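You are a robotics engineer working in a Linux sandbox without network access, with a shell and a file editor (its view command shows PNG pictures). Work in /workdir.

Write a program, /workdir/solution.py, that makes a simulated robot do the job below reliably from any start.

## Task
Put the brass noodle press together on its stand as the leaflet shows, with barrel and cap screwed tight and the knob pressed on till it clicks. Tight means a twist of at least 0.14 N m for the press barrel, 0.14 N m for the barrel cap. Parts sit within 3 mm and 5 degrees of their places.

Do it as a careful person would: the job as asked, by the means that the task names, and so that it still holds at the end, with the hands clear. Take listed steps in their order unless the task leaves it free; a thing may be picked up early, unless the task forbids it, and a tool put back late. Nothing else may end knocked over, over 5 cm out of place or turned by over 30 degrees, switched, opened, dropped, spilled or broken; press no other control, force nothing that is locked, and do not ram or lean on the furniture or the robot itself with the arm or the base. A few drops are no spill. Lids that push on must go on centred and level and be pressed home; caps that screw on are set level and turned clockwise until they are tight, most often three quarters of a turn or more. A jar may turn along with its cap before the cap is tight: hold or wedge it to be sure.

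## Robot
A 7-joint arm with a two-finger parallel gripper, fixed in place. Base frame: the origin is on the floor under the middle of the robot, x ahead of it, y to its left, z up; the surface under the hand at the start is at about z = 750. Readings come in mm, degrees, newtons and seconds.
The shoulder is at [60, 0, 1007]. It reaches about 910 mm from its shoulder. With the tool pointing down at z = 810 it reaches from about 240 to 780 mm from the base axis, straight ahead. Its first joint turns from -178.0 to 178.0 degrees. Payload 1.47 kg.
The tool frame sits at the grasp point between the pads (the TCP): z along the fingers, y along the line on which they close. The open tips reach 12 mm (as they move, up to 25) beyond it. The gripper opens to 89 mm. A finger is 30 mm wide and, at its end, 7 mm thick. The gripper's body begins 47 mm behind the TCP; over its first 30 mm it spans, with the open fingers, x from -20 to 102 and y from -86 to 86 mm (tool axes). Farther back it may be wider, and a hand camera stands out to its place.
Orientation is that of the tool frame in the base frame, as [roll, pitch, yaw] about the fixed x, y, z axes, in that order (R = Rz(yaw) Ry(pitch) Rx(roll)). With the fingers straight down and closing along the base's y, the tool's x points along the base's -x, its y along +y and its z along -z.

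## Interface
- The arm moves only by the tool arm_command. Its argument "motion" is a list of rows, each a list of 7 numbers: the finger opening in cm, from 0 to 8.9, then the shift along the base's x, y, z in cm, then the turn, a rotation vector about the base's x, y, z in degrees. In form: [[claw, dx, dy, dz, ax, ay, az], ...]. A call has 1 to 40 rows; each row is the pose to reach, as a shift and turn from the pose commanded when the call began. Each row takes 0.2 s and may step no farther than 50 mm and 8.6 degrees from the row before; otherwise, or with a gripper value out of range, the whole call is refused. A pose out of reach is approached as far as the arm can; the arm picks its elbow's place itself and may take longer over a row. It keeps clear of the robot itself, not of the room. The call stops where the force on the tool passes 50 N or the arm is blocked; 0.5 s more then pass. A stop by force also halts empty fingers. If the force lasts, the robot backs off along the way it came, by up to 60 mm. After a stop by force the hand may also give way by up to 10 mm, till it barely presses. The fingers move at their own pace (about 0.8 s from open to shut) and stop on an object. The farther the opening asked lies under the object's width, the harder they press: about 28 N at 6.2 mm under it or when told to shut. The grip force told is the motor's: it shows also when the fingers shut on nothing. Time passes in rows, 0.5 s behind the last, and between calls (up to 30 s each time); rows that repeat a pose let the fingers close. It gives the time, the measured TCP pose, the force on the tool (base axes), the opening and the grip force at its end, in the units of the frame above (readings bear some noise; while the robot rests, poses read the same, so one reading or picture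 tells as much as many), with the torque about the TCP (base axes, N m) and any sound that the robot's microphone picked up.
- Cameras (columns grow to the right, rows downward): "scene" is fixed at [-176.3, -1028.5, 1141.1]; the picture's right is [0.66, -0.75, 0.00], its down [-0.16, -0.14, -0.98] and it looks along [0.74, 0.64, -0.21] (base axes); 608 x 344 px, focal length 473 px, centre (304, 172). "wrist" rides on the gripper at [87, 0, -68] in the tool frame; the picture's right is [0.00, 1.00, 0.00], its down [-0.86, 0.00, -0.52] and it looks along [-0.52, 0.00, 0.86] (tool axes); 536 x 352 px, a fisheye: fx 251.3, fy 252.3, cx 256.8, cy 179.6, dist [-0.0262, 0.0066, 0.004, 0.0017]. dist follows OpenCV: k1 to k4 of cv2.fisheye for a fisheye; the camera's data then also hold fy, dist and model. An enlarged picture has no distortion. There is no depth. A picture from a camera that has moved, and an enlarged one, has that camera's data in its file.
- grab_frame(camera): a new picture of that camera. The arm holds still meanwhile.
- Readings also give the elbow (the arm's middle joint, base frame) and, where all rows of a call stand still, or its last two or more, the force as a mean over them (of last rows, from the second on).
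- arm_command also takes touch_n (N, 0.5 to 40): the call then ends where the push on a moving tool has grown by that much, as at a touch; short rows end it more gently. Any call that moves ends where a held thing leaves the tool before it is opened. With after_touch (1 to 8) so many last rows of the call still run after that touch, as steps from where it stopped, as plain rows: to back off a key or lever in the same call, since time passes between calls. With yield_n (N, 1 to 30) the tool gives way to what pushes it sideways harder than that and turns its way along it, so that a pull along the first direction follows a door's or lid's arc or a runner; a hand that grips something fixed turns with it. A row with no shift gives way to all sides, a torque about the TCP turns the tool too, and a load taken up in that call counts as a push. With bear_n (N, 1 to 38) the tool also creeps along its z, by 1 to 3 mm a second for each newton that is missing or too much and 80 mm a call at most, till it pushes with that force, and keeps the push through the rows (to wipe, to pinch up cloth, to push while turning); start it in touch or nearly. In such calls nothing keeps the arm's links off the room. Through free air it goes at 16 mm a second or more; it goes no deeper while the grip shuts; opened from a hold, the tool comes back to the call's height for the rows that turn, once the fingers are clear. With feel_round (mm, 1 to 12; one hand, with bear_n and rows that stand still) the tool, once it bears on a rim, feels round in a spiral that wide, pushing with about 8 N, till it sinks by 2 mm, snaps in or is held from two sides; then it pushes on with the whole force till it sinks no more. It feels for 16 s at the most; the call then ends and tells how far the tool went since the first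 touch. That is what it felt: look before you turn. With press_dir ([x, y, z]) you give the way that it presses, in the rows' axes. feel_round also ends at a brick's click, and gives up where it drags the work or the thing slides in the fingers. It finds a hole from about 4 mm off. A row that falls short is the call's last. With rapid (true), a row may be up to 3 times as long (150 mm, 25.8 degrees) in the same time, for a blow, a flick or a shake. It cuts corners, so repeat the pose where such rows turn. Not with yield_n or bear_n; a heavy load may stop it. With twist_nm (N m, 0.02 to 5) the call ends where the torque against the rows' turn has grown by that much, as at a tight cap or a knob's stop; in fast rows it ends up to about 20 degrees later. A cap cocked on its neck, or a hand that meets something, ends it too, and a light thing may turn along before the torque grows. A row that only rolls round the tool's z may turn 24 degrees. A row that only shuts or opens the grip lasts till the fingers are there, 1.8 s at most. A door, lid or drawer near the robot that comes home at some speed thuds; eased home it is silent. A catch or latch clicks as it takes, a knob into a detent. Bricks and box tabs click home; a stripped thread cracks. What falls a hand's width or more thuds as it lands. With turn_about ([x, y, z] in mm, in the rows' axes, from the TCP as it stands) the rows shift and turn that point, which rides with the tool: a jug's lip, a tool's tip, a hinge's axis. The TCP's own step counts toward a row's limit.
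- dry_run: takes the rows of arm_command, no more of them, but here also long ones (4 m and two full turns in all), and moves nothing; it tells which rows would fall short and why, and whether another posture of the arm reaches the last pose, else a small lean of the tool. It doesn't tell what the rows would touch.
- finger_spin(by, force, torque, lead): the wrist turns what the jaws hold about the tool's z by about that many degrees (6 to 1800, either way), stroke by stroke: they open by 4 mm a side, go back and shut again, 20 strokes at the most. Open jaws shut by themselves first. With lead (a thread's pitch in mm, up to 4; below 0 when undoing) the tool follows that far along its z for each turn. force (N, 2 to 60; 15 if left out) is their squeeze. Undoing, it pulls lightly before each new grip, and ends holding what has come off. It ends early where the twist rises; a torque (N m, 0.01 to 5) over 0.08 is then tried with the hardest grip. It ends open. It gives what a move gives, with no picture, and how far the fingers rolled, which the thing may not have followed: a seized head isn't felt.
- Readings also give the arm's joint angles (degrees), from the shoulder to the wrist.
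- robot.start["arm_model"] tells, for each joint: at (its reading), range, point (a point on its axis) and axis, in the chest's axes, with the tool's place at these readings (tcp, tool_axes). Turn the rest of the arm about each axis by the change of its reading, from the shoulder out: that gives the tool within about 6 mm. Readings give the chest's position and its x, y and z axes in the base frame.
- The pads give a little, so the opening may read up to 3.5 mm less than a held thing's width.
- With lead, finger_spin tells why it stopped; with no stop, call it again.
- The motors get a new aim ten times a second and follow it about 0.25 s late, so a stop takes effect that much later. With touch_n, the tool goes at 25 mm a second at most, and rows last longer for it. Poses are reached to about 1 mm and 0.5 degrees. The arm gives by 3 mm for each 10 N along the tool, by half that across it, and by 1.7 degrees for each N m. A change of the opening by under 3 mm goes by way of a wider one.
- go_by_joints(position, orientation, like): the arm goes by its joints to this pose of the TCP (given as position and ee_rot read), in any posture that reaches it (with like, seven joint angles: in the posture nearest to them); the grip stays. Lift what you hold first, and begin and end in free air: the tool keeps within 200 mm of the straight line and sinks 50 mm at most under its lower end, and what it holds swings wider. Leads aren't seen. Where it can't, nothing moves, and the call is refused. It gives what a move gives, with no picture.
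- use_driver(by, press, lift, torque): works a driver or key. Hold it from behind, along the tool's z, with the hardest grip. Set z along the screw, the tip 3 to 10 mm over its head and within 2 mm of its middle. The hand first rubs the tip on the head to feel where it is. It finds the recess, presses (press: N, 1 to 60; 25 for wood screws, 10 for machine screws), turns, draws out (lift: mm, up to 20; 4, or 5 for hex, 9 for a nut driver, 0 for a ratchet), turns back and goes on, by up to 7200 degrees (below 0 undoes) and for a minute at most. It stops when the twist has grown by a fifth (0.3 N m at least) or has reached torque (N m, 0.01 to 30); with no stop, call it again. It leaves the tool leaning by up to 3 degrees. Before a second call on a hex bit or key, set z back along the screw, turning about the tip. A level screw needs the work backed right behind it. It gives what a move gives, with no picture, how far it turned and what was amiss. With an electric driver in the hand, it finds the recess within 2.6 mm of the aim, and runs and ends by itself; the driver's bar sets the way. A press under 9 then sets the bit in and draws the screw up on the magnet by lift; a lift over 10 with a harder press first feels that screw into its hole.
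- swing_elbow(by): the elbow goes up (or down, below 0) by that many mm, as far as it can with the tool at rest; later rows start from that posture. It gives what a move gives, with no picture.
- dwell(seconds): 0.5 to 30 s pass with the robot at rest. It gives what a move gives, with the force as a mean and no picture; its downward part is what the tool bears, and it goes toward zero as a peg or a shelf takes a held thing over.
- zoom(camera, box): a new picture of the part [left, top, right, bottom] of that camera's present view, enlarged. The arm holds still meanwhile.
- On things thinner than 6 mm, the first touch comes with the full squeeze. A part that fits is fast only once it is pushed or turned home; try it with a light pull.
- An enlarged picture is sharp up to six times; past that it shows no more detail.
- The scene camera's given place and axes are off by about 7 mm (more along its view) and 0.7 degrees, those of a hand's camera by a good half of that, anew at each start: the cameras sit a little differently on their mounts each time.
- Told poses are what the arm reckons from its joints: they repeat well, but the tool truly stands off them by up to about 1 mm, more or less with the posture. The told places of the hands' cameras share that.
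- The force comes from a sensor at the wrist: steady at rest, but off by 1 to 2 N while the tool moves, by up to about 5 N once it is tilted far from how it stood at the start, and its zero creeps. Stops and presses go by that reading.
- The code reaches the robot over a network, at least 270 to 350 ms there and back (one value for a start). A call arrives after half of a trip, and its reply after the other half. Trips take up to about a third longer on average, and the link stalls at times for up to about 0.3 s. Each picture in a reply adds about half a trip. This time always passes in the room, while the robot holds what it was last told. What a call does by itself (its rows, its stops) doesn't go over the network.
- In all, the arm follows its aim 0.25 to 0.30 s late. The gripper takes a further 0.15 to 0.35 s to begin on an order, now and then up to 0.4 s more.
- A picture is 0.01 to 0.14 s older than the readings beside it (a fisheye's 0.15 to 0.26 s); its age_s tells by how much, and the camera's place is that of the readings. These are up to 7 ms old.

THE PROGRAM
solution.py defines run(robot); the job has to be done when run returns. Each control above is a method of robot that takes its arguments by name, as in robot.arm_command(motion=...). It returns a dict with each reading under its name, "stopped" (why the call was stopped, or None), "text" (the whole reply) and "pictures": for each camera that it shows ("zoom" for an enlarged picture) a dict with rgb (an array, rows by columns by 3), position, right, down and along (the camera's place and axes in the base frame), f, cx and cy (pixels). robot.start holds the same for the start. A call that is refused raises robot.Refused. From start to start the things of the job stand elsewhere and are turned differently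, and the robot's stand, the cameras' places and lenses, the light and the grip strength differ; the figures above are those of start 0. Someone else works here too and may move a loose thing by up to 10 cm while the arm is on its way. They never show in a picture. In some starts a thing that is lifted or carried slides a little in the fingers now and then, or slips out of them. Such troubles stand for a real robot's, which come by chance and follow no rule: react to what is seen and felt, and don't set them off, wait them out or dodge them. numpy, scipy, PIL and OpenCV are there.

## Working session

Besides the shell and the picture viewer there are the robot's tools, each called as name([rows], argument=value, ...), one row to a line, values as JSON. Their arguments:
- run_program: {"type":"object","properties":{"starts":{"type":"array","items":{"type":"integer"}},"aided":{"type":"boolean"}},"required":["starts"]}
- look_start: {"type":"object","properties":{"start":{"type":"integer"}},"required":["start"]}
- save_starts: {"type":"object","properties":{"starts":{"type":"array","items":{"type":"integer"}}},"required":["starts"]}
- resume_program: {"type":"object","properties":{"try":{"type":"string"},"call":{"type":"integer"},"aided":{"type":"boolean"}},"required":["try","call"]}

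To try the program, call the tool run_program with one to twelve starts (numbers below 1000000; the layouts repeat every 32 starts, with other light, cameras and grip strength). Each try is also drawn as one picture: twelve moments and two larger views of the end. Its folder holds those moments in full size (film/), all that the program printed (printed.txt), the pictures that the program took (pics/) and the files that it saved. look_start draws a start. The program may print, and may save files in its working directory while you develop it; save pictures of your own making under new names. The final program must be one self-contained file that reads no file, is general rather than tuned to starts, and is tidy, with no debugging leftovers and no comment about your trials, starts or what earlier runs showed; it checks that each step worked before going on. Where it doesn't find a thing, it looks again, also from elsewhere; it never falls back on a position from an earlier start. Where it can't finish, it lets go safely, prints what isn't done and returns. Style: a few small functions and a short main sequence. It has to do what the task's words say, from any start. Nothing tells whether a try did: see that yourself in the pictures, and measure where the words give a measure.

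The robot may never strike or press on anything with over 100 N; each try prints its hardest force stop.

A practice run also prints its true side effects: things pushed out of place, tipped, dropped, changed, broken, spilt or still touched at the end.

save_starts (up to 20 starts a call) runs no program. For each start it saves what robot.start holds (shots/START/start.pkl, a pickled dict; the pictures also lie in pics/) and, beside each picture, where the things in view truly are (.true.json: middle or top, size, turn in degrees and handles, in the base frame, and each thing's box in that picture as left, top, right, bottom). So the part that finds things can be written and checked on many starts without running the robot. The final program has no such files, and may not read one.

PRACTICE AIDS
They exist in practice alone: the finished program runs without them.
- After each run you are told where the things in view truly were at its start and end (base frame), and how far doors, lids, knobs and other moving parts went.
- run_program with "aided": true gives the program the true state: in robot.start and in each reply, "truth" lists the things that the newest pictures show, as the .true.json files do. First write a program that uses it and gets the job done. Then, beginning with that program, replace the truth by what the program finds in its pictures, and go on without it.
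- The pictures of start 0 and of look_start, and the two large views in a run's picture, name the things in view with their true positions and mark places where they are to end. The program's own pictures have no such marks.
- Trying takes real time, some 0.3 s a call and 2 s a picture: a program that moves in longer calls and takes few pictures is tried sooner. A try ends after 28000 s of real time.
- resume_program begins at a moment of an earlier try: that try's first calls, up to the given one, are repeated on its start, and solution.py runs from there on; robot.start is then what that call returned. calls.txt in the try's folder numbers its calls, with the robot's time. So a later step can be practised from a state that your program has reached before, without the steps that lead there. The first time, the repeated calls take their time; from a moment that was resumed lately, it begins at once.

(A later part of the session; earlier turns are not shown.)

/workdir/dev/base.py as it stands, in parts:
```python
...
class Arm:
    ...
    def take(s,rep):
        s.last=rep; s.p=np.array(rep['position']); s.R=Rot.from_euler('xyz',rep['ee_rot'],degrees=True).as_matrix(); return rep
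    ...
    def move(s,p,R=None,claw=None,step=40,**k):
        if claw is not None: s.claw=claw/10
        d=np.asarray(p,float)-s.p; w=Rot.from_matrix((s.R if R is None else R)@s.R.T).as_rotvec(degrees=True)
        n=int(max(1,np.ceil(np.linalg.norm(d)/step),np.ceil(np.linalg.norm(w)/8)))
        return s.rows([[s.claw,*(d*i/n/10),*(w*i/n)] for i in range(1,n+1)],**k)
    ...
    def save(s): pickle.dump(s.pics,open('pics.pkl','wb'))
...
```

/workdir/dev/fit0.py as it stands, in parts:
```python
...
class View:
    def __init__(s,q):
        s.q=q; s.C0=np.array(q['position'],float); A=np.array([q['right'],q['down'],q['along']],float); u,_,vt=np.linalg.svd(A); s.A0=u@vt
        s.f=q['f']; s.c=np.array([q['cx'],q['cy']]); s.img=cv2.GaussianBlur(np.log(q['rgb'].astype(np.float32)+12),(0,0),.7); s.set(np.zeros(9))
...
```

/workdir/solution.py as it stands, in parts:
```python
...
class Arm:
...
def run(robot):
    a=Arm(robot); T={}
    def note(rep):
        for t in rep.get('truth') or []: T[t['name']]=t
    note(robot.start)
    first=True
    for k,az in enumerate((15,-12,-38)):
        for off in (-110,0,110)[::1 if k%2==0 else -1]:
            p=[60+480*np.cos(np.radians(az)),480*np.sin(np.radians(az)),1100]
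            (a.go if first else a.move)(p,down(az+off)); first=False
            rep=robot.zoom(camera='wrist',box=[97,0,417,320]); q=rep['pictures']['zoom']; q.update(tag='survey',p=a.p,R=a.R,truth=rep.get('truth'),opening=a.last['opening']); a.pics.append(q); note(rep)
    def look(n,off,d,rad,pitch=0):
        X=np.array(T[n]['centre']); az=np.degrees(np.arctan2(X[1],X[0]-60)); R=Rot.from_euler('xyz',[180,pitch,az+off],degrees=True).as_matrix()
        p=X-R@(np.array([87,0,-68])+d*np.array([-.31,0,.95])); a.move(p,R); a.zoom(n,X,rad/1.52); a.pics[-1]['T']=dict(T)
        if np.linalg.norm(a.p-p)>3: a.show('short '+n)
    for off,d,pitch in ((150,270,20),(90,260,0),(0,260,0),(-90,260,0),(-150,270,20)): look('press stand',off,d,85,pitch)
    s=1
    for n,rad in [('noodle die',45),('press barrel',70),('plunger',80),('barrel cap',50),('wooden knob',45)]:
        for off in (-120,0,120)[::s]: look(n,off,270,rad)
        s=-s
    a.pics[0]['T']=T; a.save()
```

View /workdir/pics/m.png

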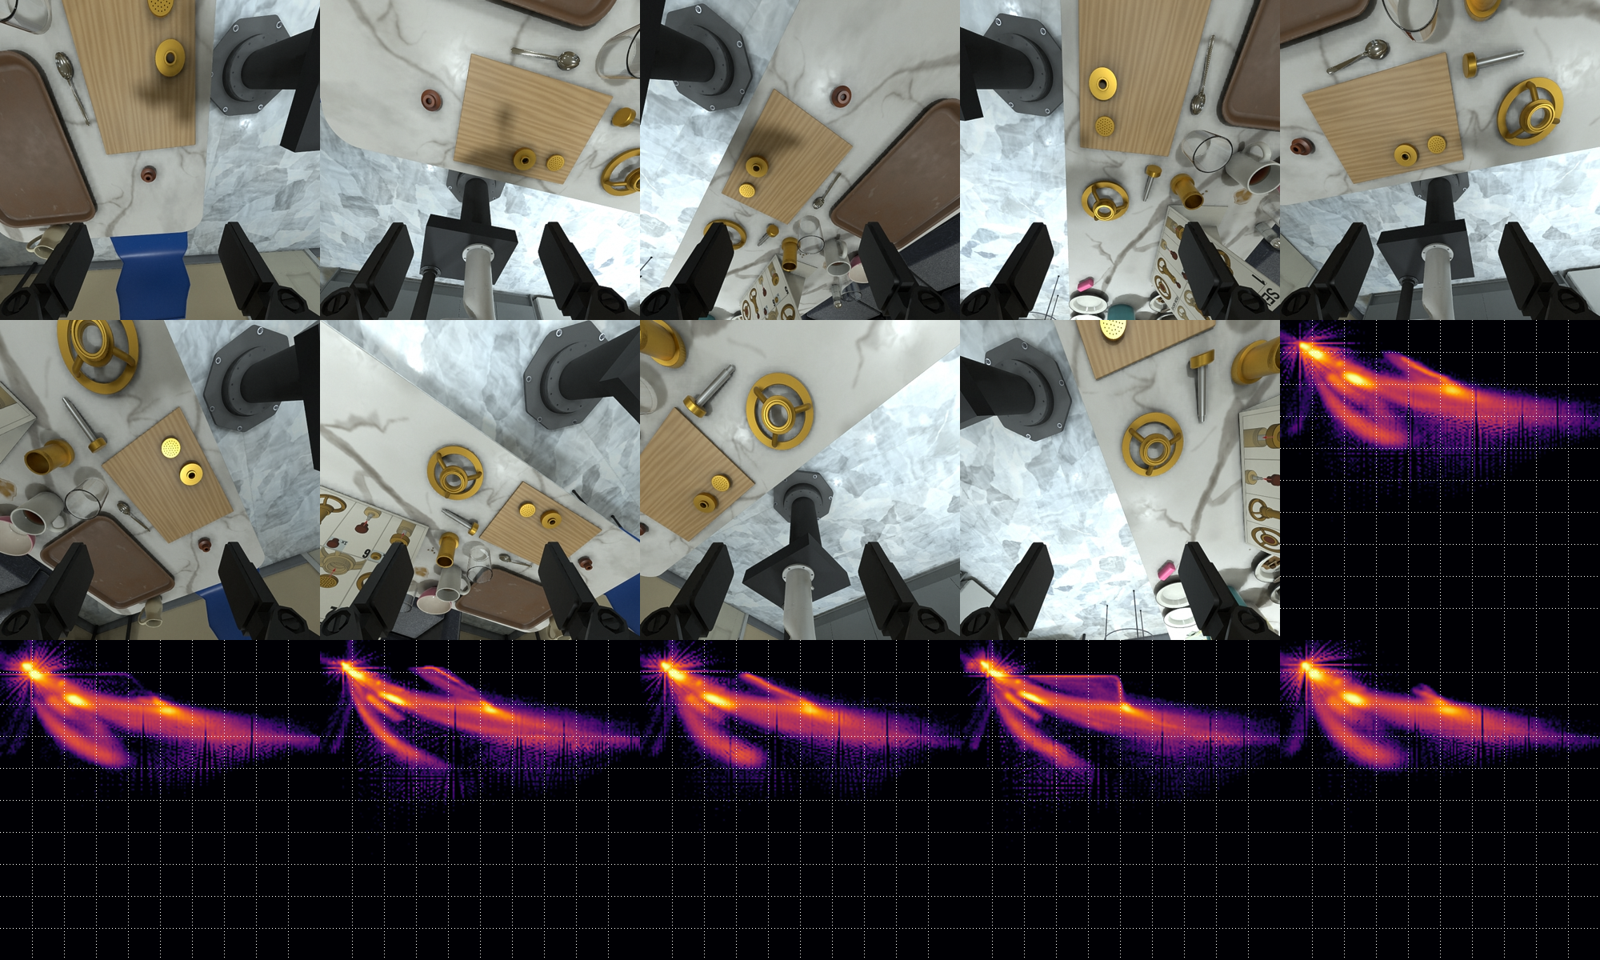

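```bash
cd /workdir; cat > dev/a_vision.py <<'EOF'
"""Assemble the brass noodle press: die, barrel, plunger, cap and knob, in the leaflet's order.

Every part is a body of revolution, so its pose is a foot point and an axis. Poses are found by
fitting the part's outline to edges in wrist pictures. Units are mm, degrees and newtons.
"""
from collections import namedtuple

import cv2
import numpy as np
from scipy import ndimage
from scipy.spatial import ConvexHull, cKDTree
from scipy.spatial.transform import Rotation

UP = np.array([0.0, 0.0, 1.0])
TABLE = 750.0
SHOULDER = np.array([60.0, 0.0, 1007.0])
CAMERA = np.array([86.5, 0.0, -68.0])           # in the tool frame
VOXEL = 4.0
GRID_ORIGIN = np.array([280.0, -660.0, TABLE - 8])
GRID_SHAPE = (165, 285, 54)

Pose = namedtuple("Pose", "foot axis")


# ---------------------------------------------------------------- geometry

def unit(v):
    return v / np.maximum(np.linalg.norm(v, axis=-1, keepdims=True), 1e-9)


def tilt(axis):
    return np.degrees(np.arccos(np.clip(axis[2], -1, 1)))


def bearing(v):
    return np.degrees(np.arctan2(v[1], v[0]))


def euler(roll, pitch, yaw):
    return Rotation.from_euler("xyz", [roll, pitch, yaw], degrees=True).as_matrix()


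def frame(axis):
    """The shortest rotation that takes the vertical to this axis."""
    return euler(0, tilt(axis), bearing(axis)) @ euler(0, 0, -bearing(axis))


def revolve(rz, angle):
    r, z, angle = np.broadcast_arrays(rz[..., 0], rz[..., 1], angle)
    return np.stack([r * np.cos(angle), r * np.sin(angle), z], -1)


class Shape:
    """A body of revolution, from anticlockwise (radius, height) sections."""

    def __init__(self, *sections):
        self.sections = [np.array(s, float) for s in sections]
        self.radius, self.height = np.vstack(self.sections).max(0)
        solid = np.zeros((1100, 400), np.uint8)
        rims, walls = [], []
        for corners in self.sections:
            cv2.fillPoly(solid, [np.int32((corners + [0, 2]) * 5 + 0.5)], 1)
            sides = np.roll(corners, -1, 0) - corners
            normals = unit(sides[:, ::-1] * [1, -1])
            walls.append([])
            for i, corner in enumerate(corners):
                if corner[0] > 0 and sides[i] @ normals[i - 1] < 0:
                    angle = np.arange(0, 2 * np.pi, 2 / corner[0])
                    rims.append(np.stack([revolve(v, angle) for v in (corner, normals[i - 1], normals[i])]))
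                length = np.linalg.norm(sides[i])
                if 2 * corner[0] + sides[i, 0] > 0:
                    walls[-1] += [(corner + sides[i] * t / length, normals[i]) for t in np.arange(1, length, 2)]
        self.solid = cv2.erode(solid, np.ones((3, 3), np.uint8)) > 0
        self.rims = np.concatenate(rims, 1)
        self.walls = np.concatenate(walls).swapaxes(0, 1)
        self.skin = self.scatter(np.concatenate(walls), 900)[0]
        self.probe = self.scatter(np.array(walls[0]), 120)

    @staticmethod
    def scatter(walls, count):
        """Points spread evenly over revolved walls, and their normals."""
        area = np.cumsum(walls[:, 0, 0])
        chosen = walls[np.searchsorted(area, np.linspace(0, area[-1], count, endpoint=False))]
        return revolve(chosen.swapaxes(0, 1), 2.39996 * np.arange(count))

    def points(self, pose):
        return pose.foot + self.skin @ frame(pose.axis).T

    def outline(self, pose, camera):
        """Points of the outline that a camera sees, and the outward normal at each."""
        turn = frame(pose.axis)
        eye = (camera - pose.foot) @ turn
        rim, before, after = self.rims
        a, b = (((eye - rim) * n).sum(1, keepdims=True) for n in (before, after))
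        grazed = (a * b)[:, 0] < 0
        wall, normal = self.walls
        cosine = ((wall - [0, eye[2]]) * normal).sum(1) / (normal[:, 0] * np.hypot(*eye[:2]) + 1e-9)
        side = abs(cosine) < 1
        angles = np.arctan2(eye[1], eye[0]) + np.outer([-1, 1], np.arccos(cosine[side]))
        points = np.vstack([rim[grazed], *revolve(wall[side], angles)])
        normals = np.vstack([unit(abs(b) * before + abs(a) * after)[grazed], *revolve(normal[side], angles)])
        rays = points[:, None] + np.geomspace(0.8, 150, 70)[:, None] * unit(eye - points)[:, None]
        r = np.minimum(np.hypot(rays[..., 0], rays[..., 1]) * 5 + 0.5, 399).astype(int)
        z = np.clip((rays[..., 2] + 2) * 5 + 0.5, 0, 1099).astype(int)
        seen = ~self.solid[z, r].any(1)
        return pose.foot + points[seen] @ turn.T, normals[seen] @ turn.T


class Part(Shape):
    """A part of the press; its first section is the one that has the colour.

    width, band: the diameter that is gripped, and between which heights
    lying: the tilts at which it can rest, other than upright
    mouth, seat: its foot's height over the stand's where it begins to enter, and when home
    """

    def __init__(self, name, colour, *sections, width, band, lying=(), mouth=0.0, seat=0.0):
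        super().__init__(*sections)
        self.name, self.colour, self.width, self.band = name, colour, width, band
        self.lying, self.mouth, self.seat = lying, mouth, seat


BRASS, RED, WOOD, EDGE = range(4)
STAND = Part("stand", BRASS,
             [(54, 2.4), (72, 2.4), (72, 12.2), (71.4, 12.9), (54.7, 12.9), (54, 12.2)],
             [(19, 38), (34, 38), (34, 45.7), (33.3, 46.3), (26.5, 46.3), (26.5, 59.5), (25.7, 60.3),
              (24, 60.3), (23.3, 59.5), (23.3, 57), (19.5, 57), (19, 56.5)],
             width=53, band=(48, 60))
DIE = Part("die", BRASS,
           [(0, 0), (21.6, 0), (22.4, 0.8), (22.4, 5.3), (21.6, 6.1), (0, 6.1)],
           width=45, band=(1, 6), mouth=60, seat=57)
BARREL = Part("barrel", BRASS,
              [(27.2, 0), (31.1, 0), (31.7, 0.6), (31.7, 17.8), (31.2, 18.3), (24.1, 18.3), (24.1, 94.2),
               (23.3, 95), (22, 95), (21.2, 94.2), (21.2, 15.5), (27.2, 15.5)],
              width=48, band=(55, 95), lying=(96, 180), mouth=63, seat=47.5)
PLUNGER = Part("plunger", BRASS,
               [(0, 0), (18.8, 0), (19.8, 1), (19.8, 14), (18.8, 15), (0, 15)],
               [(0, 15), (7, 15), (7, 104), (5, 104), (5, 116.5), (3.7, 117.8), (0, 117.8)],
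               width=14, band=(85, 104), lying=(98,), mouth=142.5, seat=63)
CAP = Part("cap", BRASS,
           [(24.7, 0), (28, 0), (28.6, 0.6), (28.6, 15.5), (28.1, 16), (11.7, 16), (11.7, 22.6), (11.2, 23.1),
            (8.8, 23.1), (7.9, 22.2), (7.9, 12), (24.7, 12)],
           width=57, band=(3, 16), lying=(90, 180), mouth=169, seat=130.5)
KNOB = Part("knob", RED,
            [(5.4, 0), (11.7, 0), (11.7, 16.8), (19.8, 16.8), (20.9, 17.7), (20.9, 27), (19, 30.2),
             (13.9, 33.3), (7, 34.8), (0, 35), (0, 15), (5.4, 15)],
            width=41.5, band=(12, 27), lying=(63, 90, 180), mouth=181, seat=167)
PARTS = (DIE, BARREL, PLUNGER, CAP, KNOB)


def fingertip(opening):
    """How far the fingertips reach beyond the TCP."""
    return np.sqrt(55 ** 2 - (opening / 2 - 9) ** 2) - 29.8


def hand_boxes(opening):
    """The hand as (low, high) corners in the tool frame: six finger boxes, then body, camera, wrist."""
    y, z = opening / 2, fingertip(opening)
    finger = np.array([[(-15, y, z - 25), (15, y + 8, z)],
                       [(-16, y, z - 48), (16, y + 15, z - 18)],
                       [(-20, y, -77), (20, max(y + 42, 62), z - 46)]])
    return np.concatenate([finger, np.sort(finger * [1, -1, 1], 1),
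                           [[(-39, -52, -170), (39, 52, -77)],
                            [(39, -22, -125), (122, 22, -58)],
                            [(-50, -50, -300), (50, 50, -150)]]])


def box_corners(boxes):
    pick = np.indices((2, 2, 2)).reshape(3, 8).T
    return np.where(pick, boxes[:, 1:], boxes[:, :1])


# ---------------------------------------------------------------- seeing

class Lens:
    """What is learnt about the wrist camera: its colour cast and how it sits on its mount."""

    def __init__(self, rgb):
        log = np.log(rgb.reshape(-1, 3) + 8.0)
        tint = log - log.mean(1, keepdims=True)
        self.cast = np.median(tint[(np.ptp(tint, axis=1) < 0.35) & (log.mean(1) > 4)], 0)
        self.shift = np.zeros(3)
        self.turn = np.zeros(3)


class View:
    """An enlarged wrist picture, with the fingers masked out."""

    def __init__(self, picture, lens, fingers):
        self.picture, self.lens = picture, lens
        blurred = cv2.GaussianBlur(np.float32(picture["rgb"]), (0, 0), 0.7)
        self.log = np.float32(np.log(blurred + 8) - lens.cast)
        self.free = np.pad(np.ones(np.subtract(self.log.shape[:2], 4), np.uint8), 2)
        for corners in fingers:
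            hull = cv2.convexHull(np.int32(self.project(corners)))
            cv2.fillConvexPoly(self.free, hull, 0)
            cv2.polylines(self.free, [hull], True, 0, int(picture["f"] / 50))

    @property
    def axes(self):
        told = np.array([self.picture[k] for k in ("right", "down", "along")])
        return Rotation.from_rotvec(-self.lens.turn).as_matrix() @ told

    @property
    def eye(self):
        return self.picture["position"] + self.lens.shift @ self.axes

    def project(self, points):
        local = np.float32(points - self.eye) @ np.float32(self.axes.T)
        centre = np.float32([self.picture["cx"], self.picture["cy"]])
        return centre + np.float32(self.picture["f"]) * local[..., :2] / np.maximum(local[..., 2:], 5)

    def sample(self, image, points):
        """The image's values at a table of points, and whether each is in plain view."""
        pixels = self.project(points)
        return (cv2.remap(image, pixels, None, cv2.INTER_LINEAR),
                cv2.remap(self.free, pixels, None, cv2.INTER_NEAREST) > 0)

    def classes(self):
        """For each pixel, from 0 to 1: is it BRASS, RED, WOOD, on an EDGE?"""
        rg, gb = self.log[..., 0] - self.log[..., 1], self.log[..., 1] - self.log[..., 2]
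        contrast = cv2.morphologyEx(self.log.mean(2), cv2.MORPH_GRADIENT, np.ones((3, 3)))
        return np.clip(np.dstack([(gb - rg - 0.2) / 0.2,
                                  (rg - 0.5 * gb - 0.11) / 0.08,
                                  (abs(gb - 0.3) < 0.16) & (abs(rg - 0.6 * gb) < 0.06),
                                  (contrast - 0.05) / 0.05]), 0, 1)

    def edges(self, shape, pose, span):
        """Outline points and normals, offsets along them, the edge strength there, and a pixel's size."""
        points, normals = shape.outline(pose, self.eye)
        pixel = max((points.mean(0) - self.eye) @ self.axes[2], 50) / self.picture["f"]
        step = max(pixel / 2, span / 40)
        count = int(span / step) + 5
        offsets = np.arange(-count, count + 1) * step
        values, free = self.sample(self.log, points[:, None] + offsets[:, None] * normals[:, None])
        change = values[:, 2:] - values[:, :-2]
        shade = change.mean(2)
        strength = np.sqrt(4 * ((change - shade[..., None]) ** 2).sum(2) + 0.5 * shade ** 2)
        peak = strength == ndimage.maximum_filter1d(strength, 3, axis=1)
        strength = peak * free[:, 1:-1] * strength ** 2 / (strength ** 2 + 0.07 ** 2)
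        seen = free[:, count]
        return points[seen], normals[seen], offsets[1:-1], strength[seen], pixel


def solve(matches, span, stiffness):
    """The step that best brings outline points onto edges, and the share of points that it does."""
    step = np.zeros(len(stiffness))
    for width in span * np.array([0.8, 0.5, 0.35, 0.25]):
        normal, target, support = stiffness.copy(), 0.0, []
        for rows, offsets, strength, pixel in matches:
            near = strength / (1 + ((offsets - (rows @ step)[:, None]) / max(width, pixel, 0.4)) ** 2) ** 2
            weight = near.max(1) / (pixel + 0.2) ** 2
            normal += rows.T @ (rows * weight[:, None])
            target += rows.T @ (weight * offsets[near.argmax(1)])
            support.append(near.max(1))
        step = np.linalg.solve(normal, target)
    support = np.concatenate(support)
    return step, support.sum() / (len(support) + 10)


def fit(shape, pose, views, spans=(6, 3, 1.5), level=False, lens=None):
    """Refine a pose against the views; returns it with a score from 0 to 1.

    With level, only x and y move. With lens, the camera's mounting is refined as well.
    """
    stiffness = np.diag([1, 1, 1e9, 1e12, 1e12] if level else [1, 1, 1, 1e3, 1e3])
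    if lens:
        stiffness = np.diag([1, 1, 1e9, 1e12, 1e12, 3, 3, 3, 1e6, 1e6, 1e6])
    for span in spans:
        across = frame(pose.axis)[:, :2]
        middle = shape.probe[0][:, 2].mean()
        centre, matches = pose.foot + middle * pose.axis, []
        for view in views:
            points, normals, *found = view.edges(shape, pose, span)
            rows = [normals, np.cross(points - centre, normals) @ across]
            if lens:
                rows += [-normals @ view.axes.T, -np.cross(points - view.eye, normals) @ view.axes.T]
            matches.append((np.hstack(rows), *found))
        step, score = solve(matches, span, stiffness)
        axis = Rotation.from_rotvec(across @ step[3:5]).apply(pose.axis)
        pose = Pose(centre + step[:3] - middle * axis, axis)
        if lens:
            lens.shift, lens.turn = lens.shift + step[5:8], lens.turn + step[8:]
    return pose, score


def carve(views):
    """For each voxel over the table and each class, the share of the views that agree on it."""
    voxels = np.float32(GRID_ORIGIN + VOXEL * np.indices(GRID_SHAPE).reshape(3, GRID_SHAPE[0], -1).transpose(1, 2, 0))
    votes, count = np.float32(0), np.float32(0)
    for view in views:
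        values, free = view.sample(view.classes(), voxels)
        votes, count = votes + values * free[..., None], count + free[..., None]
    return np.moveaxis(votes / np.maximum(count, 2.5), -1, 0).reshape(-1, *GRID_SHAPE)


def guesses(part, volume, axes, count):
    """Poses in which the part is filled with its colour and has none of it just outside."""
    hull = volume[part.colour].ravel() ** 3
    cells = np.flatnonzero(hull > 0.4)
    cells = cells[::1 + len(cells) // 20000]
    places = GRID_ORIGIN + VOXEL * np.column_stack(np.unravel_index(cells, GRID_SHAPE))
    strides = np.array([GRID_SHAPE[1] * GRID_SHAPE[2], GRID_SHAPE[2], 1])
    found = []
    for axis in axes if len(cells) else ():
        points, normals = part.probe @ frame(axis).T
        top = (points - 2 * normals)[points[:, 2].argmax()]
        inner, outer = (hull.take(cells[:, None] + np.int32(np.round((points + d * normals - top) / VOXEL)) @ strides,
                                  mode="clip").mean(1) for d in (-2, 4))
        score = (inner - outer) * (places[:, 2] - top[2] + points[:, 2].min() > TABLE - 5)
        for _ in range(4):
            best = score.argmax()
            found.append((score[best], Pose(places[best] - top, axis)))
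            score[np.linalg.norm(places - places[best], axis=1) < 25] = -1
    return [pose for _, pose in sorted(found, key=lambda f: -f[0])[:count]]
EOF
cat > dev/t1.py <<'EOF'
import sys,pickle,time; sys.path.insert(0,'dev')
from a_vision import *
from PIL import Image
NAME={'stand':'press stand','die':'noodle die','barrel':'press barrel','plunger':'plunger','cap':'barrel cap','knob':'wooden knob'}
def load(s,run='006'):
    P=pickle.load(open(f'runs/{run}_start{s}/pics.pkl','rb')); T=P[0]['T']
    lens=Lens(np.concatenate([q['rgb'][::4,::4] for q in P[:9]]))
    mk=lambda q: View(q,lens,q['p']+box_corners(hand_boxes(q['opening'])[:6])@q['R'].T)
    return P,T,lens,mk
def err(part,pose,T):
    t=T[NAME[part.name]]; return (pose.foot+pose.axis*t['size'][2]/2-t['centre']).round(1),round(tilt(pose.axis)-t['tilt'],1)
def draw(view,shape,pose,im=None):
    im=view.picture['rgb'].copy() if im is None else im
    for p in view.project(shape.outline(pose,view.eye)[0]): cv2.circle(im,tuple(int(round(c)) for c in p),1,(0,255,255),-1)
    return im
if __name__=='__main__':
  for s in map(int,sys.argv[1:]):
    P,T,lens,mk=load(s); V=[mk(q) for q in P]; t0=time.time()
    vol=carve(V[:9]); t1=time.time()
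    R=[fit(STAND,Pose(np.r_[g.foot[:2],TABLE],UP),V[:9],level=True,spans=(10,6,4)) for g in guesses(STAND,vol,[UP],3)]
    pose=max(R,key=lambda r:r[1])[0]; print(s,'stand',[round(r[1],2) for r in R],err(STAND,pose,T))
    pose,sc=fit(STAND,pose,V[:14],spans=(12,8,5,3,2,1,1),lens=lens); print('  cal',round(sc,2),err(STAND,pose,T),lens.shift.round(2),np.degrees(lens.turn).round(2),'free',err(STAND,fit(STAND,pose,V[9:14])[0],T),round(t1-t0,1),round(time.time()-t1,1))
    vol=carve(V[:14]); pickle.dump((lens.shift,lens.turn,pose),open(f'dev/cal{s}.pkl','wb'))
    for part in PARTS:
        t0=time.time(); ax=[euler(0,t,y)@UP for t in part.lying for y in range(0,360 if t<180 else 1,15)]
        G=guesses(part,vol,[UP],4)+guesses(part,vol,ax,10); t1=time.time()
        R=[fit(part,g,V[:14],spans=(8,5,3,2)) for g in G]; b=int(np.argmax([r[1] for r in R]))
        wrong=max([r[1] for r in R if np.abs(err(part,r[0],T)[0]).max()>4 or abs(err(part,r[0],T)[1])>8]+[0])
        p2,s2=fit(part,R[b][0],[v for v in V if v.picture['tag']==NAME[part.name]])
        print(f'  {part.name:8} tilt{T[NAME[part.name]]["tilt"]:4} #{b} {R[b][1]:.2f} wrong {wrong:.2f}',*err(part,R[b][0],T),f'close {s2:.2f}',*err(part,p2,T),f't {t1-t0:.1f} {time.time()-t1:.1f}')
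EOF
python3 dev/t1.py 1 4 10 12 13 2 8 11 | sed 's/np.float64//g; s/array//g'
```

```text
1 stand [(0.28), (0.13), (0.19)] (([ 3. , -4.6, -0. ]), (0.0))
  cal 0.62 (([0.4, 1. , 0. ]), (0.0)) [-2.07  0.86  9.73] [-0.38 -0.18  0.18] free (([ 0.4,  1. , -0. ]), (0.1)) 1.0 0.9
  die      tilt   0 #0 0.68 wrong 0.37 [1.2 1.8 1.8] 4.8 close 0.74 [ 0.9  0.6 -0.4] 3.1 t 0.1 0.2
  barrel   tilt   0 #0 0.59 wrong 0.30 [1.  0.7 1.2] 0.5 close 0.63 [0.7 1.  0.8] 0.2 t 0.3 1.9
  plunger  tilt  98 #3 0.41 wrong 0.41 [  17.1 -367.    55.3] -97.4 close 0.00 [  17.1 -367.    55.3] -97.4 t 0.2 1.3
  cap      tilt   0 #0 0.63 wrong 0.55 [0.1 1.5 1.4] 2.3 close 0.72 [0.2 1.4 0.7] 0.3 t 0.2 1.2
  knob     tilt   0 #0 0.66 wrong 0.49 [ 0.9  1.6 -0. ] 2.0 close 0.64 [0.5 1.6 0.5] 1.1 t 0.1 0.9
4 stand [(0.32), (0.15), (0.11)] (([-2.1,  0.9,  0. ]), (0.0))
  cal 0.55 (([0.3, 0.1, 0. ]), (0.0)) [-0.1  -2.48 -0.84] [0.19 0.02 0.28] free (([0.3, 0.1, 0.1]), (0.1)) 0.9 0.9
  die      tilt   0 #0 0.58 wrong 0.55 [ 1.  -0.6  1.4] 4.2 close 0.72 [ 0.3 -0.5  0.3] 0.3 t 0.1 0.2
  barrel   tilt  13 #10 0.27 wrong 0.27 [-137.2  -62.1  -21.3] 80.5 close 0.23 [-136.9  -60.4  -21.6] 81.2 t 0.2 1.8
  plunger  tilt   0 #1 0.47 wrong 0.28 [ 0.5 -0.8  0.7] 0.2 close 0.50 [-0.1 -0.7  0.5] 0.1 t 0.2 1.3
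  cap      tilt  14 #0 0.51 wrong 0.51 [ 0.6 -0.9  1.5] -11.7 close 0.38 [ 0.8 -0.4  0.9] -12.2 t 0.2 1.2
  knob     tilt   0 #0 0.51 wrong 0.49 [ 0.5 -0.3 -0.5] 1.9 close 0.57 [ 0.5 -0.2  0.7] 0.5 t 0.1 0.8
10 stand [(0.45), (0.16), (0.16)] (([ 0.9,  0.1, -0. ]), (0.0))
  cal 0.56 (([ 0.8, -0.7, -0. ]), (0.0)) [-2.1   1.7  -2.83] [0.06 0.02 0.27] free (([ 0.6, -0.7,  0.1]), (0.3)) 0.9 1.0
  die      tilt   0 #0 0.64 wrong 0.52 [1.1 1.4 1.3] 5.3 close 0.65 [ 0.8  0.7 -0.6] 2.1 t 0.1 0.2
  barrel   tilt   0 #0 0.53 wrong 0.30 [1.1 0.2 1.1] 0.2 close 0.58 [1.  0.2 0.2] 0.1 t 0.3 1.9
  plunger  tilt  90 #5 0.47 wrong 0.33 [ 0.4 -0.9 -0.8] -0.8 close 0.44 [ 0.4 -0.8 -0.9] -0.4 t 0.2 1.3
  cap      tilt  15 #0 0.46 wrong 0.36 [ 1.6  0.2 -1. ] -5.1 close 0.66 [ 1.  -0.3 -0. ] -1.4 t 0.2 1.2
  knob     tilt 180 #0 0.59 wrong 0.59 [  1.2   0.6 -11. ] -176.8 close 0.53 [  1.    0.2 -10.4] -179.0 t 0.1 0.9
12 stand [(0.33), (0.16), (0.11)] (([-5.5, -0.5,  0. ]), (0.0))
  cal 0.53 (([-1.3,  0.9, -0. ]), (0.0)) [-2.17  0.29 -2.91] [ 0.35  0.11 -0.47] free (([-1.3,  0.9, -0.1]), (0.1)) 0.9 1.0
  die      tilt   0 #0 0.62 wrong 0.38 [-1.1  0.9  1.7] 6.8 close 0.63 [-1.   0.6  0.5] 4.6 t 0.1 0.2
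  barrel   tilt   9 #0 0.39 wrong 0.39 [-3.4 -2.9 -7. ] -6.0 close 0.29 [-3.6 -3.  -7. ] -6.3 t 0.2 1.9
  plunger  tilt   0 #1 0.55 wrong 0.28 [-1.   0.6  1.7] 0.2 close 0.55 [-1.1  0.4  0.7] 0.1 t 0.2 1.3
  cap      tilt   0 #0 0.60 wrong 0.48 [-1.   0.8  0.9] 6.1 close 0.72 [-1.3  0.3  1.5] 0.8 t 0.2 1.2
  knob     tilt  63 #10 0.44 wrong 0.44 [-1.1  0.1 -4.2] 16.7 close 0.36 [-1.3  0.5 -0.6] 12.1 t 0.1 0.9
13 stand [(0.34), (0.11), (0.16)] (([-5. , -1.7,  0. ]), (0.0))
  cal 0.62 (([ 0. ,  0.3, -0. ]), (0.0)) [ 1.18 -0.39 -0.96] [0.33 0.5  0.16] free (([ 0. ,  0.2, -0.1]), (0.1)) 0.9 1.0
  die      tilt   0 #0 0.64 wrong 0.57 [-0.5  1.3  0.8] 2.4 close 0.76 [-0.2  0.6  0.4] 0.6 t 0.1 0.2
  barrel   tilt   0 #0 0.52 wrong 0.23 [0.4 1.4 0.9] 0.6 close 0.61 [ 0.   0.4 -0.1] 0.3 t 0.3 1.8
  plunger  tilt  98 #4 0.52 wrong 0.34 [ 0.  -0.   0.2] -0.6 close 0.40 [-0.1 -0.4 -1. ] 0.2 t 0.2 1.3
  cap      tilt   0 #0 0.60 wrong 0.53 [-0.8  1.3  1.9] 1.5 close 0.74 [-0.9  0.8  2.5] 0.2 t 0.2 1.2
  knob     tilt 180 #7 0.55 wrong 0.52 [-0.9  1.1 -0.3] -1.6 close 0.53 [-0.8  0.1  1.2] -0.9 t 0.1 0.8
2 stand [(0.32), (0.12), (0.18)] (([-6.1,  1.2,  0. ]), (0.0))
  cal 0.58 (([0.1, 0.8, 0. ]), (0.0)) [ 3.54 -1.61  1.54] [-0.18  0.39  0.18] free (([ 0.1,  0.8, -0.1]), (0.1)) 1.0 1.0
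  die      tilt   0 #0 0.65 wrong 0.41 [-1.   1.   0.9] 2.6 close 0.73 [-0.4  0.4 -0. ] 0.7 t 0.1 0.2
  barrel   tilt  10 #1 0.33 wrong 0.33 [ 3.5 -2.3 -1.4] -9.1 close 0.28 [ 2.5 -2.5 -2. ] -7.6 t 0.3 1.9
  plunger  tilt   0 #1 0.62 wrong 0.31 [-0.5  0.4  2.3] 0.2 close 0.53 [-0.3  0.4  0. ] 0.2 t 0.3 1.3
  cap      tilt   0 #0 0.64 wrong 0.51 [0.2 1.  1.4] 4.6 close 0.68 [-0.5  0.2  0.5] 0.2 t 0.3 1.2
  knob     tilt   0 #0 0.61 wrong 0.55 [-0.9  0.2  1.4] 2.3 close 0.47 [-0.5  0.7  0.7] 3.6 t 0.1 0.9
8 stand [(0.37), (0.31), (0.15)] (([ 3. , -2.6,  0. ]), (0.0))
  cal 0.54 (([1.1, 0.7, 0. ]), (0.0)) [-0.12 -2.29  6.06] [-0.3   0.08 -0.42] free (([1. , 0.7, 0.2]), (0.1)) 1.0 0.9
  die      tilt   0 #0 0.65 wrong 0.35 [ 1.4  0.4 -0.4] 1.8 close 0.76 [ 1.   0.2 -0.9] 0.8 t 0.1 0.2
  barrel   tilt  11 #1 0.27 wrong 0.27 [ 2.8 -4.5 -6.4] -10.5 close 0.20 [ 2.  -4.  -7.7] -10.3 t 0.3 2.0
  plunger  tilt   0 #3 0.51 wrong 0.32 [0.3 0.6 1.6] 0.2 close 0.51 [ 0.   0.7 -0.2] 0.2 t 0.2 1.3
  cap      tilt   0 #0 0.58 wrong 0.47 [1.6 0.8 2.1] 2.5 close 0.70 [0.7 0.7 0.5] 0.1 t 0.2 1.2
  knob     tilt   0 #0 0.56 wrong 0.41 [ 0.9  0.8 -0.4] 1.0 close 0.58 [0.4 0.3 0.2] 1.2 t 0.1 0.9
11 stand [(0.34), (0.12), (0.08)] (([-3.4, -0.1,  0. ]), (0.0))
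  cal 0.47 (([0.6, 0.1, 0. ]), (0.0)) [ 1.23 -2.69 -4.83] [-0.17 -0.3  -0.52] free (([ 0.6,  0.1, -0. ]), (0.1)) 1.0 1.0
  die      tilt   0 #0 0.50 wrong 0.30 [0.8 1.5 1.1] 3.5 close 0.73 [ 0.4  0.5 -0.4] 0.2 t 0.1 0.2
  barrel   tilt   0 #0 0.29 wrong 0.22 [ 0.5 -0.8  1.2] 3.5 close 0.54 [ 0.4  0.6 -0.3] 0.2 t 0.3 1.9
  plunger  tilt   0 #2 0.44 wrong 0.28 [0.3 0.4 2.8] 0.4 close 0.48 [0.4 0.9 0.4] 0.4 t 0.2 1.3
  cap      tilt  13 #1 0.39 wrong 0.33 [ 0.5  0.6 -0. ] -7.4 close 0.49 [ 0.3  0.4 -1. ] -3.9 t 0.2 1.2
  knob     tilt   0 #0 0.36 wrong 0.34 [ 1.5 -0.1 -3.2] 3.0 close 0.53 [ 0.2  0.5 -0.1] 2.5 t 0.1 0.9
```

```bash
cd /workdir; cat > dev/t2.py <<'EOF'
from t1 import *
tiles=[]
for s,part,ax in [(12,DIE,UP),(10,KNOB,-UP),(12,KNOB,None),(2,KNOB,UP),(1,PLUNGER,None),(13,CAP,UP)]:
    P,T,lens,mk=load(s); lens.shift,lens.turn,_=pickle.load(open(f'dev/cal{s}.pkl','rb'))
    V=[mk(q) for q in P if q['tag']==NAME[part.name]]
    if ax is not None: pose,sc=fit(part,Pose(np.array(T[NAME[part.name]]['centre'])-ax*part.height/2,ax),V,spans=(3,2,1,1)); print(s,part.name,sc,err(part,pose,T))
    for v in V:
        im=draw(v,part,pose) if ax is not None else v.picture['rgb']
        tiles.append(im[108:428,108:428] if part!=PLUNGER else cv2.resize(im,(320,320)))
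Image.fromarray(np.vstack([np.hstack(tiles[i:i+6]) for i in (0,6,12)])).save('pics/m.png')
EOF
PYTHONPATH=dev python3 dev/t2.py
```

```text
Traceback (most recent call last):
  File "/workdir/dev/t2.py", line 1, in <module>
    from t1 import *
  File "/workdir/dev/t1.py", line 2, in <module>
    from a_vision import *
  File "/workdir/dev/a_vision.py", line 8, in <module>
    import cv2
ModuleNotFoundError: No module named 'cv2'
```

View /workdir/pics/m.png

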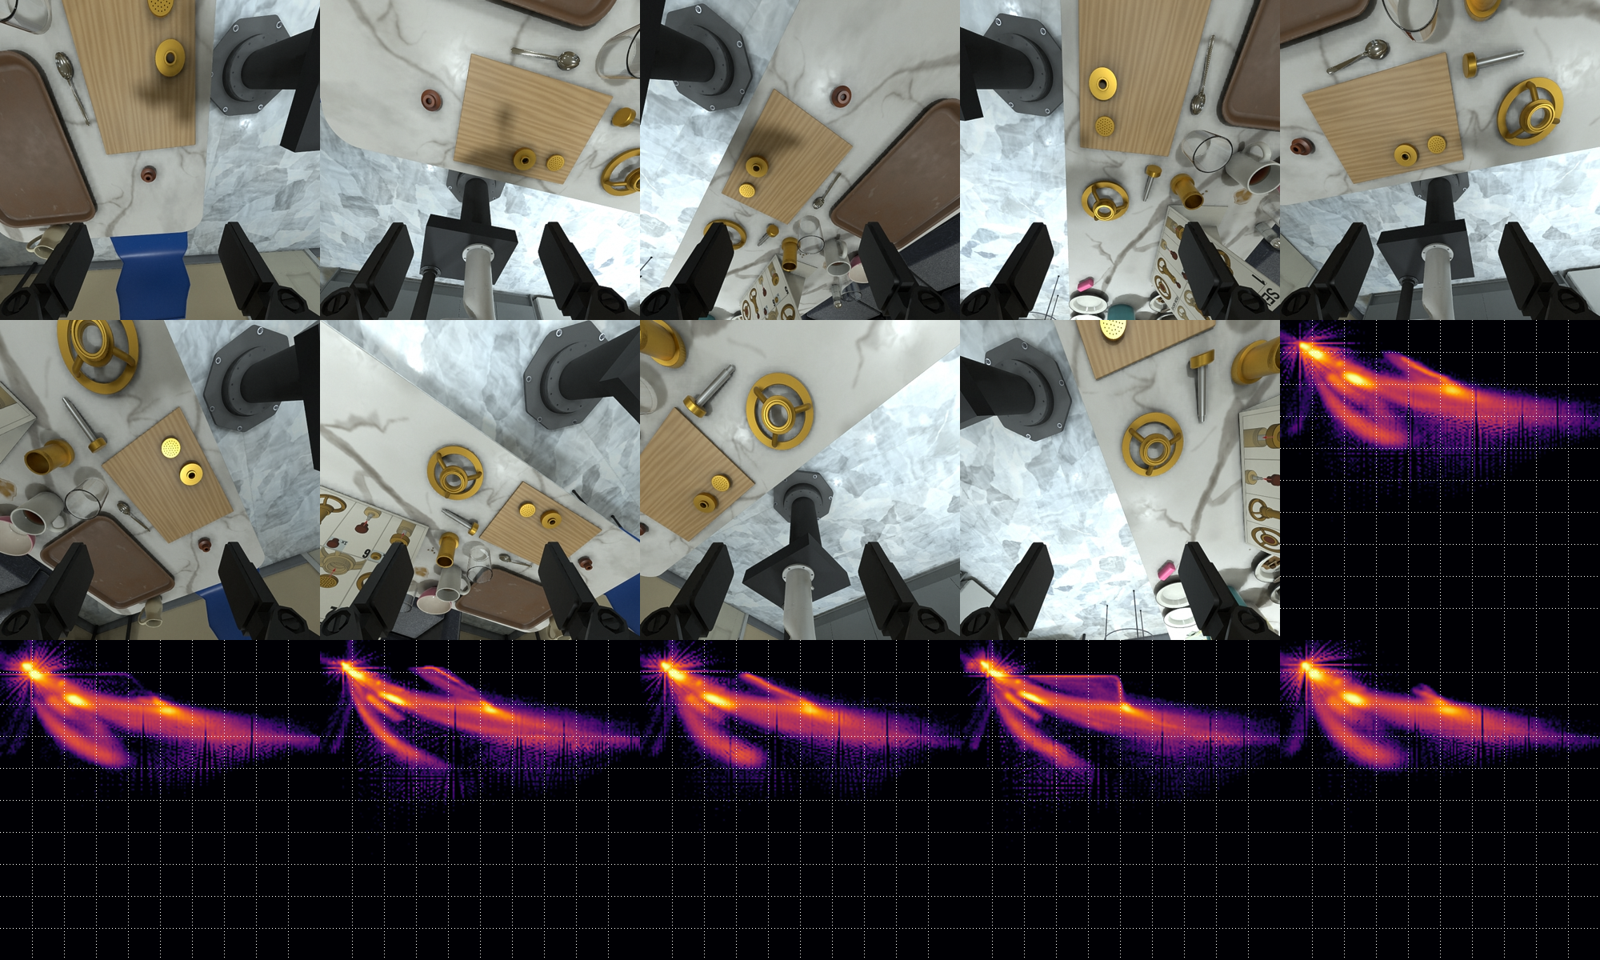

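```bash
cd /workdir; rm pics/m.png; python3 dev/t2.py | sed 's/np.float64//g; s/array//g'
```

```text
12 die 0.681678120844591 (([-1.1,  0.4,  0.4]), (0.0))
10 knob 0.5408522787681297 (([ 1.1,  0.1, -0.6]), (-0.1))
2 knob 0.5015006828232 (([-0.5,  0.7,  0.9]), (4.3))
13 cap 0.7430062382921313 (([-0.9,  0.8,  2.3]), (0.4))
```

View /workdir/pics/m.png

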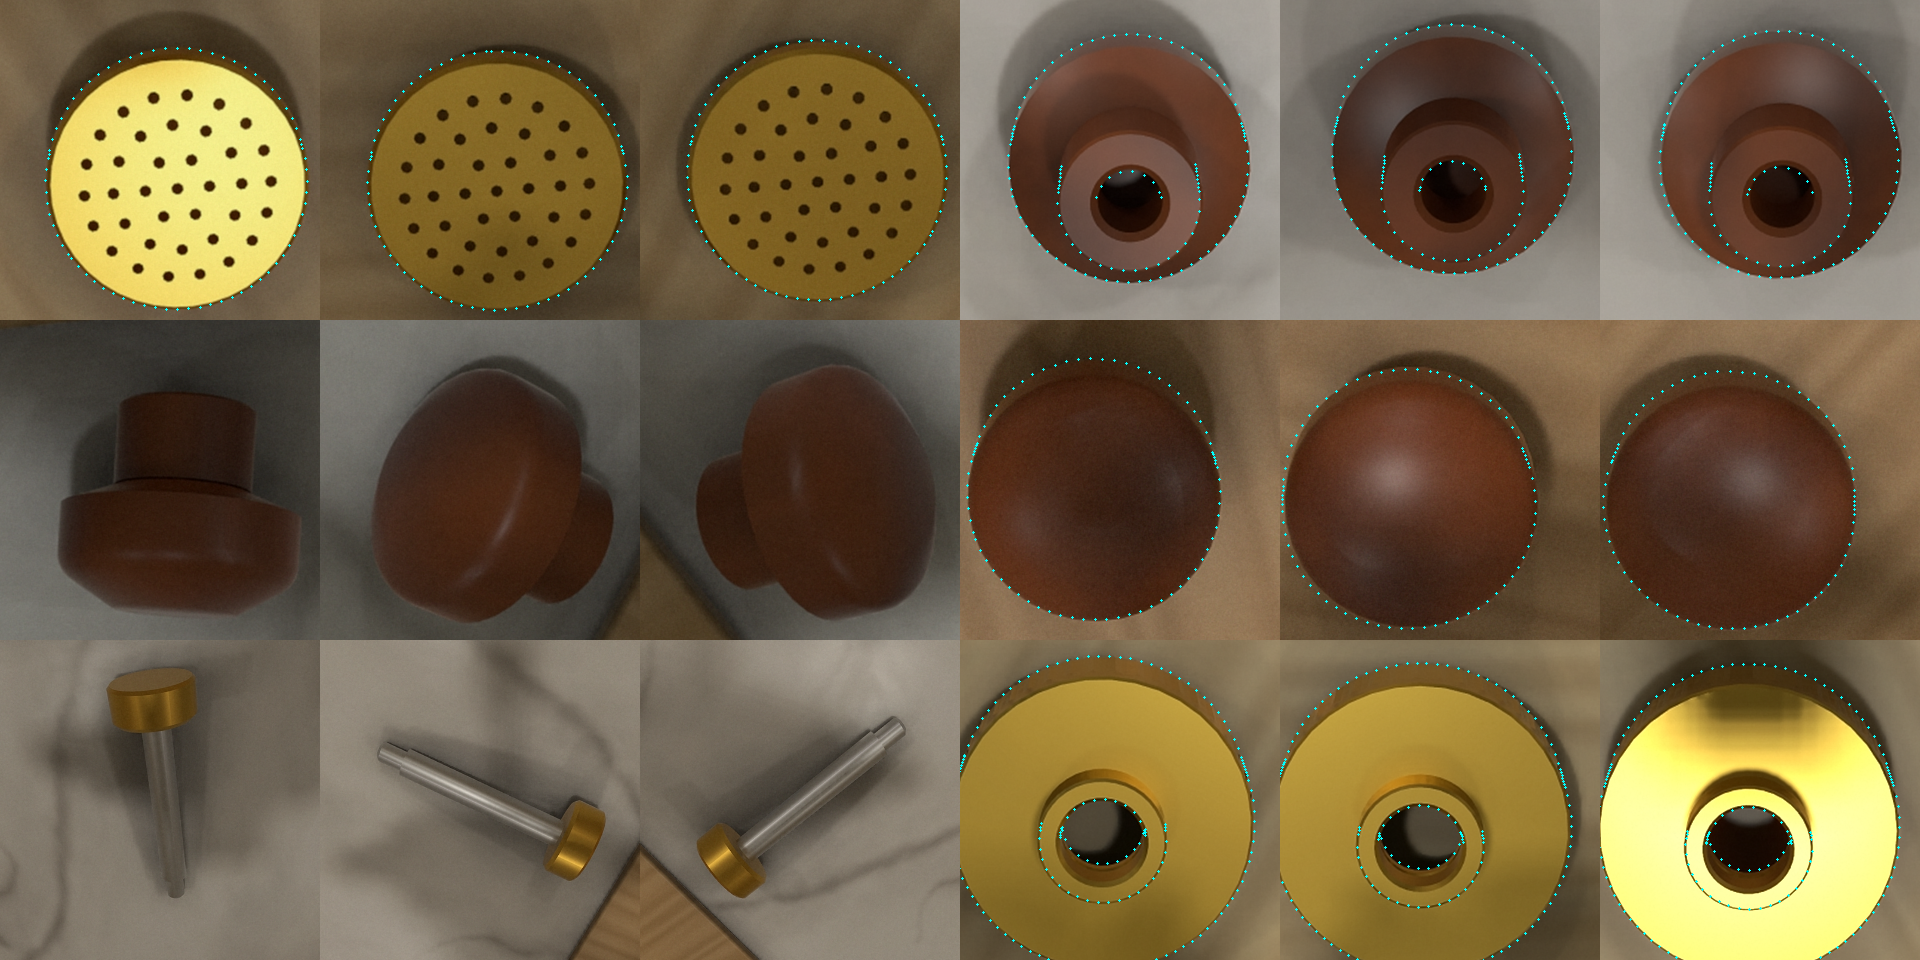

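```bash
cd /workdir; python3 - <<'EOF'
import re
s=open('dev/a_vision.py').read()
s=s.replace("""            [(5.4, 0), (11.7, 0), (11.7, 16.8), (19.8, 16.8), (20.9, 17.7), (20.9, 27), (19, 30.2),
             (13.9, 33.3), (7, 34.8), (0, 35), (0, 15), (5.4, 15)],""","""            [(6.6, 0), (11.9, 0), (11.9, 15), (20.9, 18), (20.9, 27.5), (19.5, 30), (12, 35), (0, 35),
             (0, 15), (5.4, 15), (5.4, 1.2)],""")
s=s.replace("""        grazed = (a * b)[:, 0] < 0
""","""        grazed = (a * b < 0) | (a > 0) & (abs(before[:, 2:]) > 0.9) | (b > 0) & (abs(after[:, 2:]) > 0.9)
        rim, outward = rim[grazed[:, 0]], (before + after)[grazed[:, 0]]
        across = unit(np.cross(np.cross(UP, rim), eye - rim))
""")
s=s.replace("np.vstack([rim[grazed], *","np.vstack([rim, *")
s=s.replace("unit(abs(b) * before + abs(a) * after)[grazed], *","across * np.sign((across * outward).sum(1))[:, None], *")
s=s.replace("""        self.log = np.float32(np.log(blurred + 8) - lens.cast)
""","""        self.log = np.float32(np.log(blurred + 8) - lens.cast)
        self.classes = self.classify()
""").replace("def classes(self)","def classify(self)").replace("view.classes()","view.classes")
s=s.replace("""        values, free = self.sample(self.log, points[:, None] + offsets[:, None] * normals[:, None])
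""","""        lines = points[:, None] + offsets[:, None] * normals[:, None]
        values, free = self.sample(self.log, lines)
        colour = self.sample(self.classes, lines)[0][..., shape.colour]
        leaving = np.maximum(ndimage.correlate1d(colour, np.sign(np.arange(5, -6, -1)) / 5, axis=1), 0)
""")
s=s.replace("strength[seen], pixel","strength[seen], leaving[seen, 1:-1], pixel")
s=s.replace("for rows, offsets, strength, pixel in matches","for rows, offsets, strength, leaving, pixel in matches")
s=s.replace("""            weight = near.max(1) / (pixel + 0.2) ** 2
""","""            support.append(near.max(1))
            near *= 1 + leaving * span
            weight = near.max(1) / (pixel + 0.2) ** 2
""").replace("""offsets[near.argmax(1)])
            support.append(near.max(1))
""","""offsets[near.argmax(1)])
""")
s=s.replace("""sections.\"\"\"

    def __init__(self, *sections):""","""sections.\"\"\"

    colour = BRASS

    def __init__(self, *sections):""").replace("BRASS, RED, WOOD, EDGE = range(4)\n","").replace("GRID_SHAPE = (165, 285, 54)\n","GRID_SHAPE = (165, 285, 54)\nBRASS, RED, WOOD, EDGE = range(4)\n")
s+='''

def refine(shape, starts, views):
    """The best fit from several starting poses, also trying small leans and shifts of the best."""
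    def best(poses):
        rough = sorted((fit(shape, p, views, (8, 5, 3)) for p in poses), key=lambda f: -f[1])
        return max((fit(shape, p, views, (4, 3, 2, 1.5)) for p, _ in rough[:3]), key=lambda f: f[1])

    pose, _ = best(starts)
    middle = shape.probe[0][:, 2].mean()
    axes = [frame(pose.axis) @ euler(0, 10, yaw) @ UP for yaw in range(0, 360, 60)]
    return best([pose] + [Pose(pose.foot + middle * (pose.axis - axis), axis) for axis in axes])


def search(part, volume, views):
    """The part's pose anywhere on the table, with its score."""
    def axes(tilts, step):
        return [euler(0, t, yaw) @ UP for t in tilts for yaw in range(0, 360 if t % 180 else 1, step)]

    starts = (guesses(part, volume, [UP], 3) + guesses(part, volume, axes([12], 60), 2)
              + [p for t in part.lying for p in guesses(part, volume, axes([t], 15), 2 if t == 180 else 8)])
    return refine(part, starts, views) if starts else (None, 0.0)
'''
open('dev/a_vision.py','w').write(s)
t=open('dev/t1.py').read()
t=t[:t.index("        t0=time.time(); ax=")]+'''        t0=time.time(); p1,s1=search(part,vol,V[:14]); t1=time.time()
        p2,s2=refine(part,[p1],[v for v in V if v.picture['tag']==NAME[part.name]])
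        print(f'  {part.name:8} tilt{T[NAME[part.name]]["tilt"]:4} {s1:.2f}',*err(part,p1,T),f'close {s2:.2f}',*err(part,p2,T),f't {t1-t0:.1f} {time.time()-t1:.1f}')
'''
t=t.replace("run='006'","run='007'")
open('dev/t1.py','w').write(t)
s=open('solution.py').read()
s=s.replace("box=[97,0,417,320]","box=[127,0,387,260]").replace("(-110,0,110)","(-125,0,125)")
s=s.replace("p=X-R@(np.array([87,0,-68])+d*np.array([-.31,0,.95])); a.move(p,R);","""p=X-R@(np.array([87,0,-68])+d*np.array([-.52,0,.855] if 'stand' not in n or pitch==0 else [-.28,0,.96]))
        v=p[:2]-[60,0]; p[:2]=[60,0]+unit(v)*min(np.linalg.norm(v),76+np.sqrt(635**2-(p[2]-760)**2))
        a.move(p,R);""")
s=s.replace("((150,270,20),(90,260,0),(0,260,0),(-90,260,0),(-150,270,20))","((140,260,1e-3),(70,290,0),(0,260,1e-3),(-70,290,0),(-140,260,1e-3))").replace("look(n,off,270,rad)","look(n,off,290 if rad<60 else 265,rad)")
open('solution.py','w').write(s)
EOF
rm -rf runs/006_*/pics runs/006_*/film
```

```text
(no output)
```

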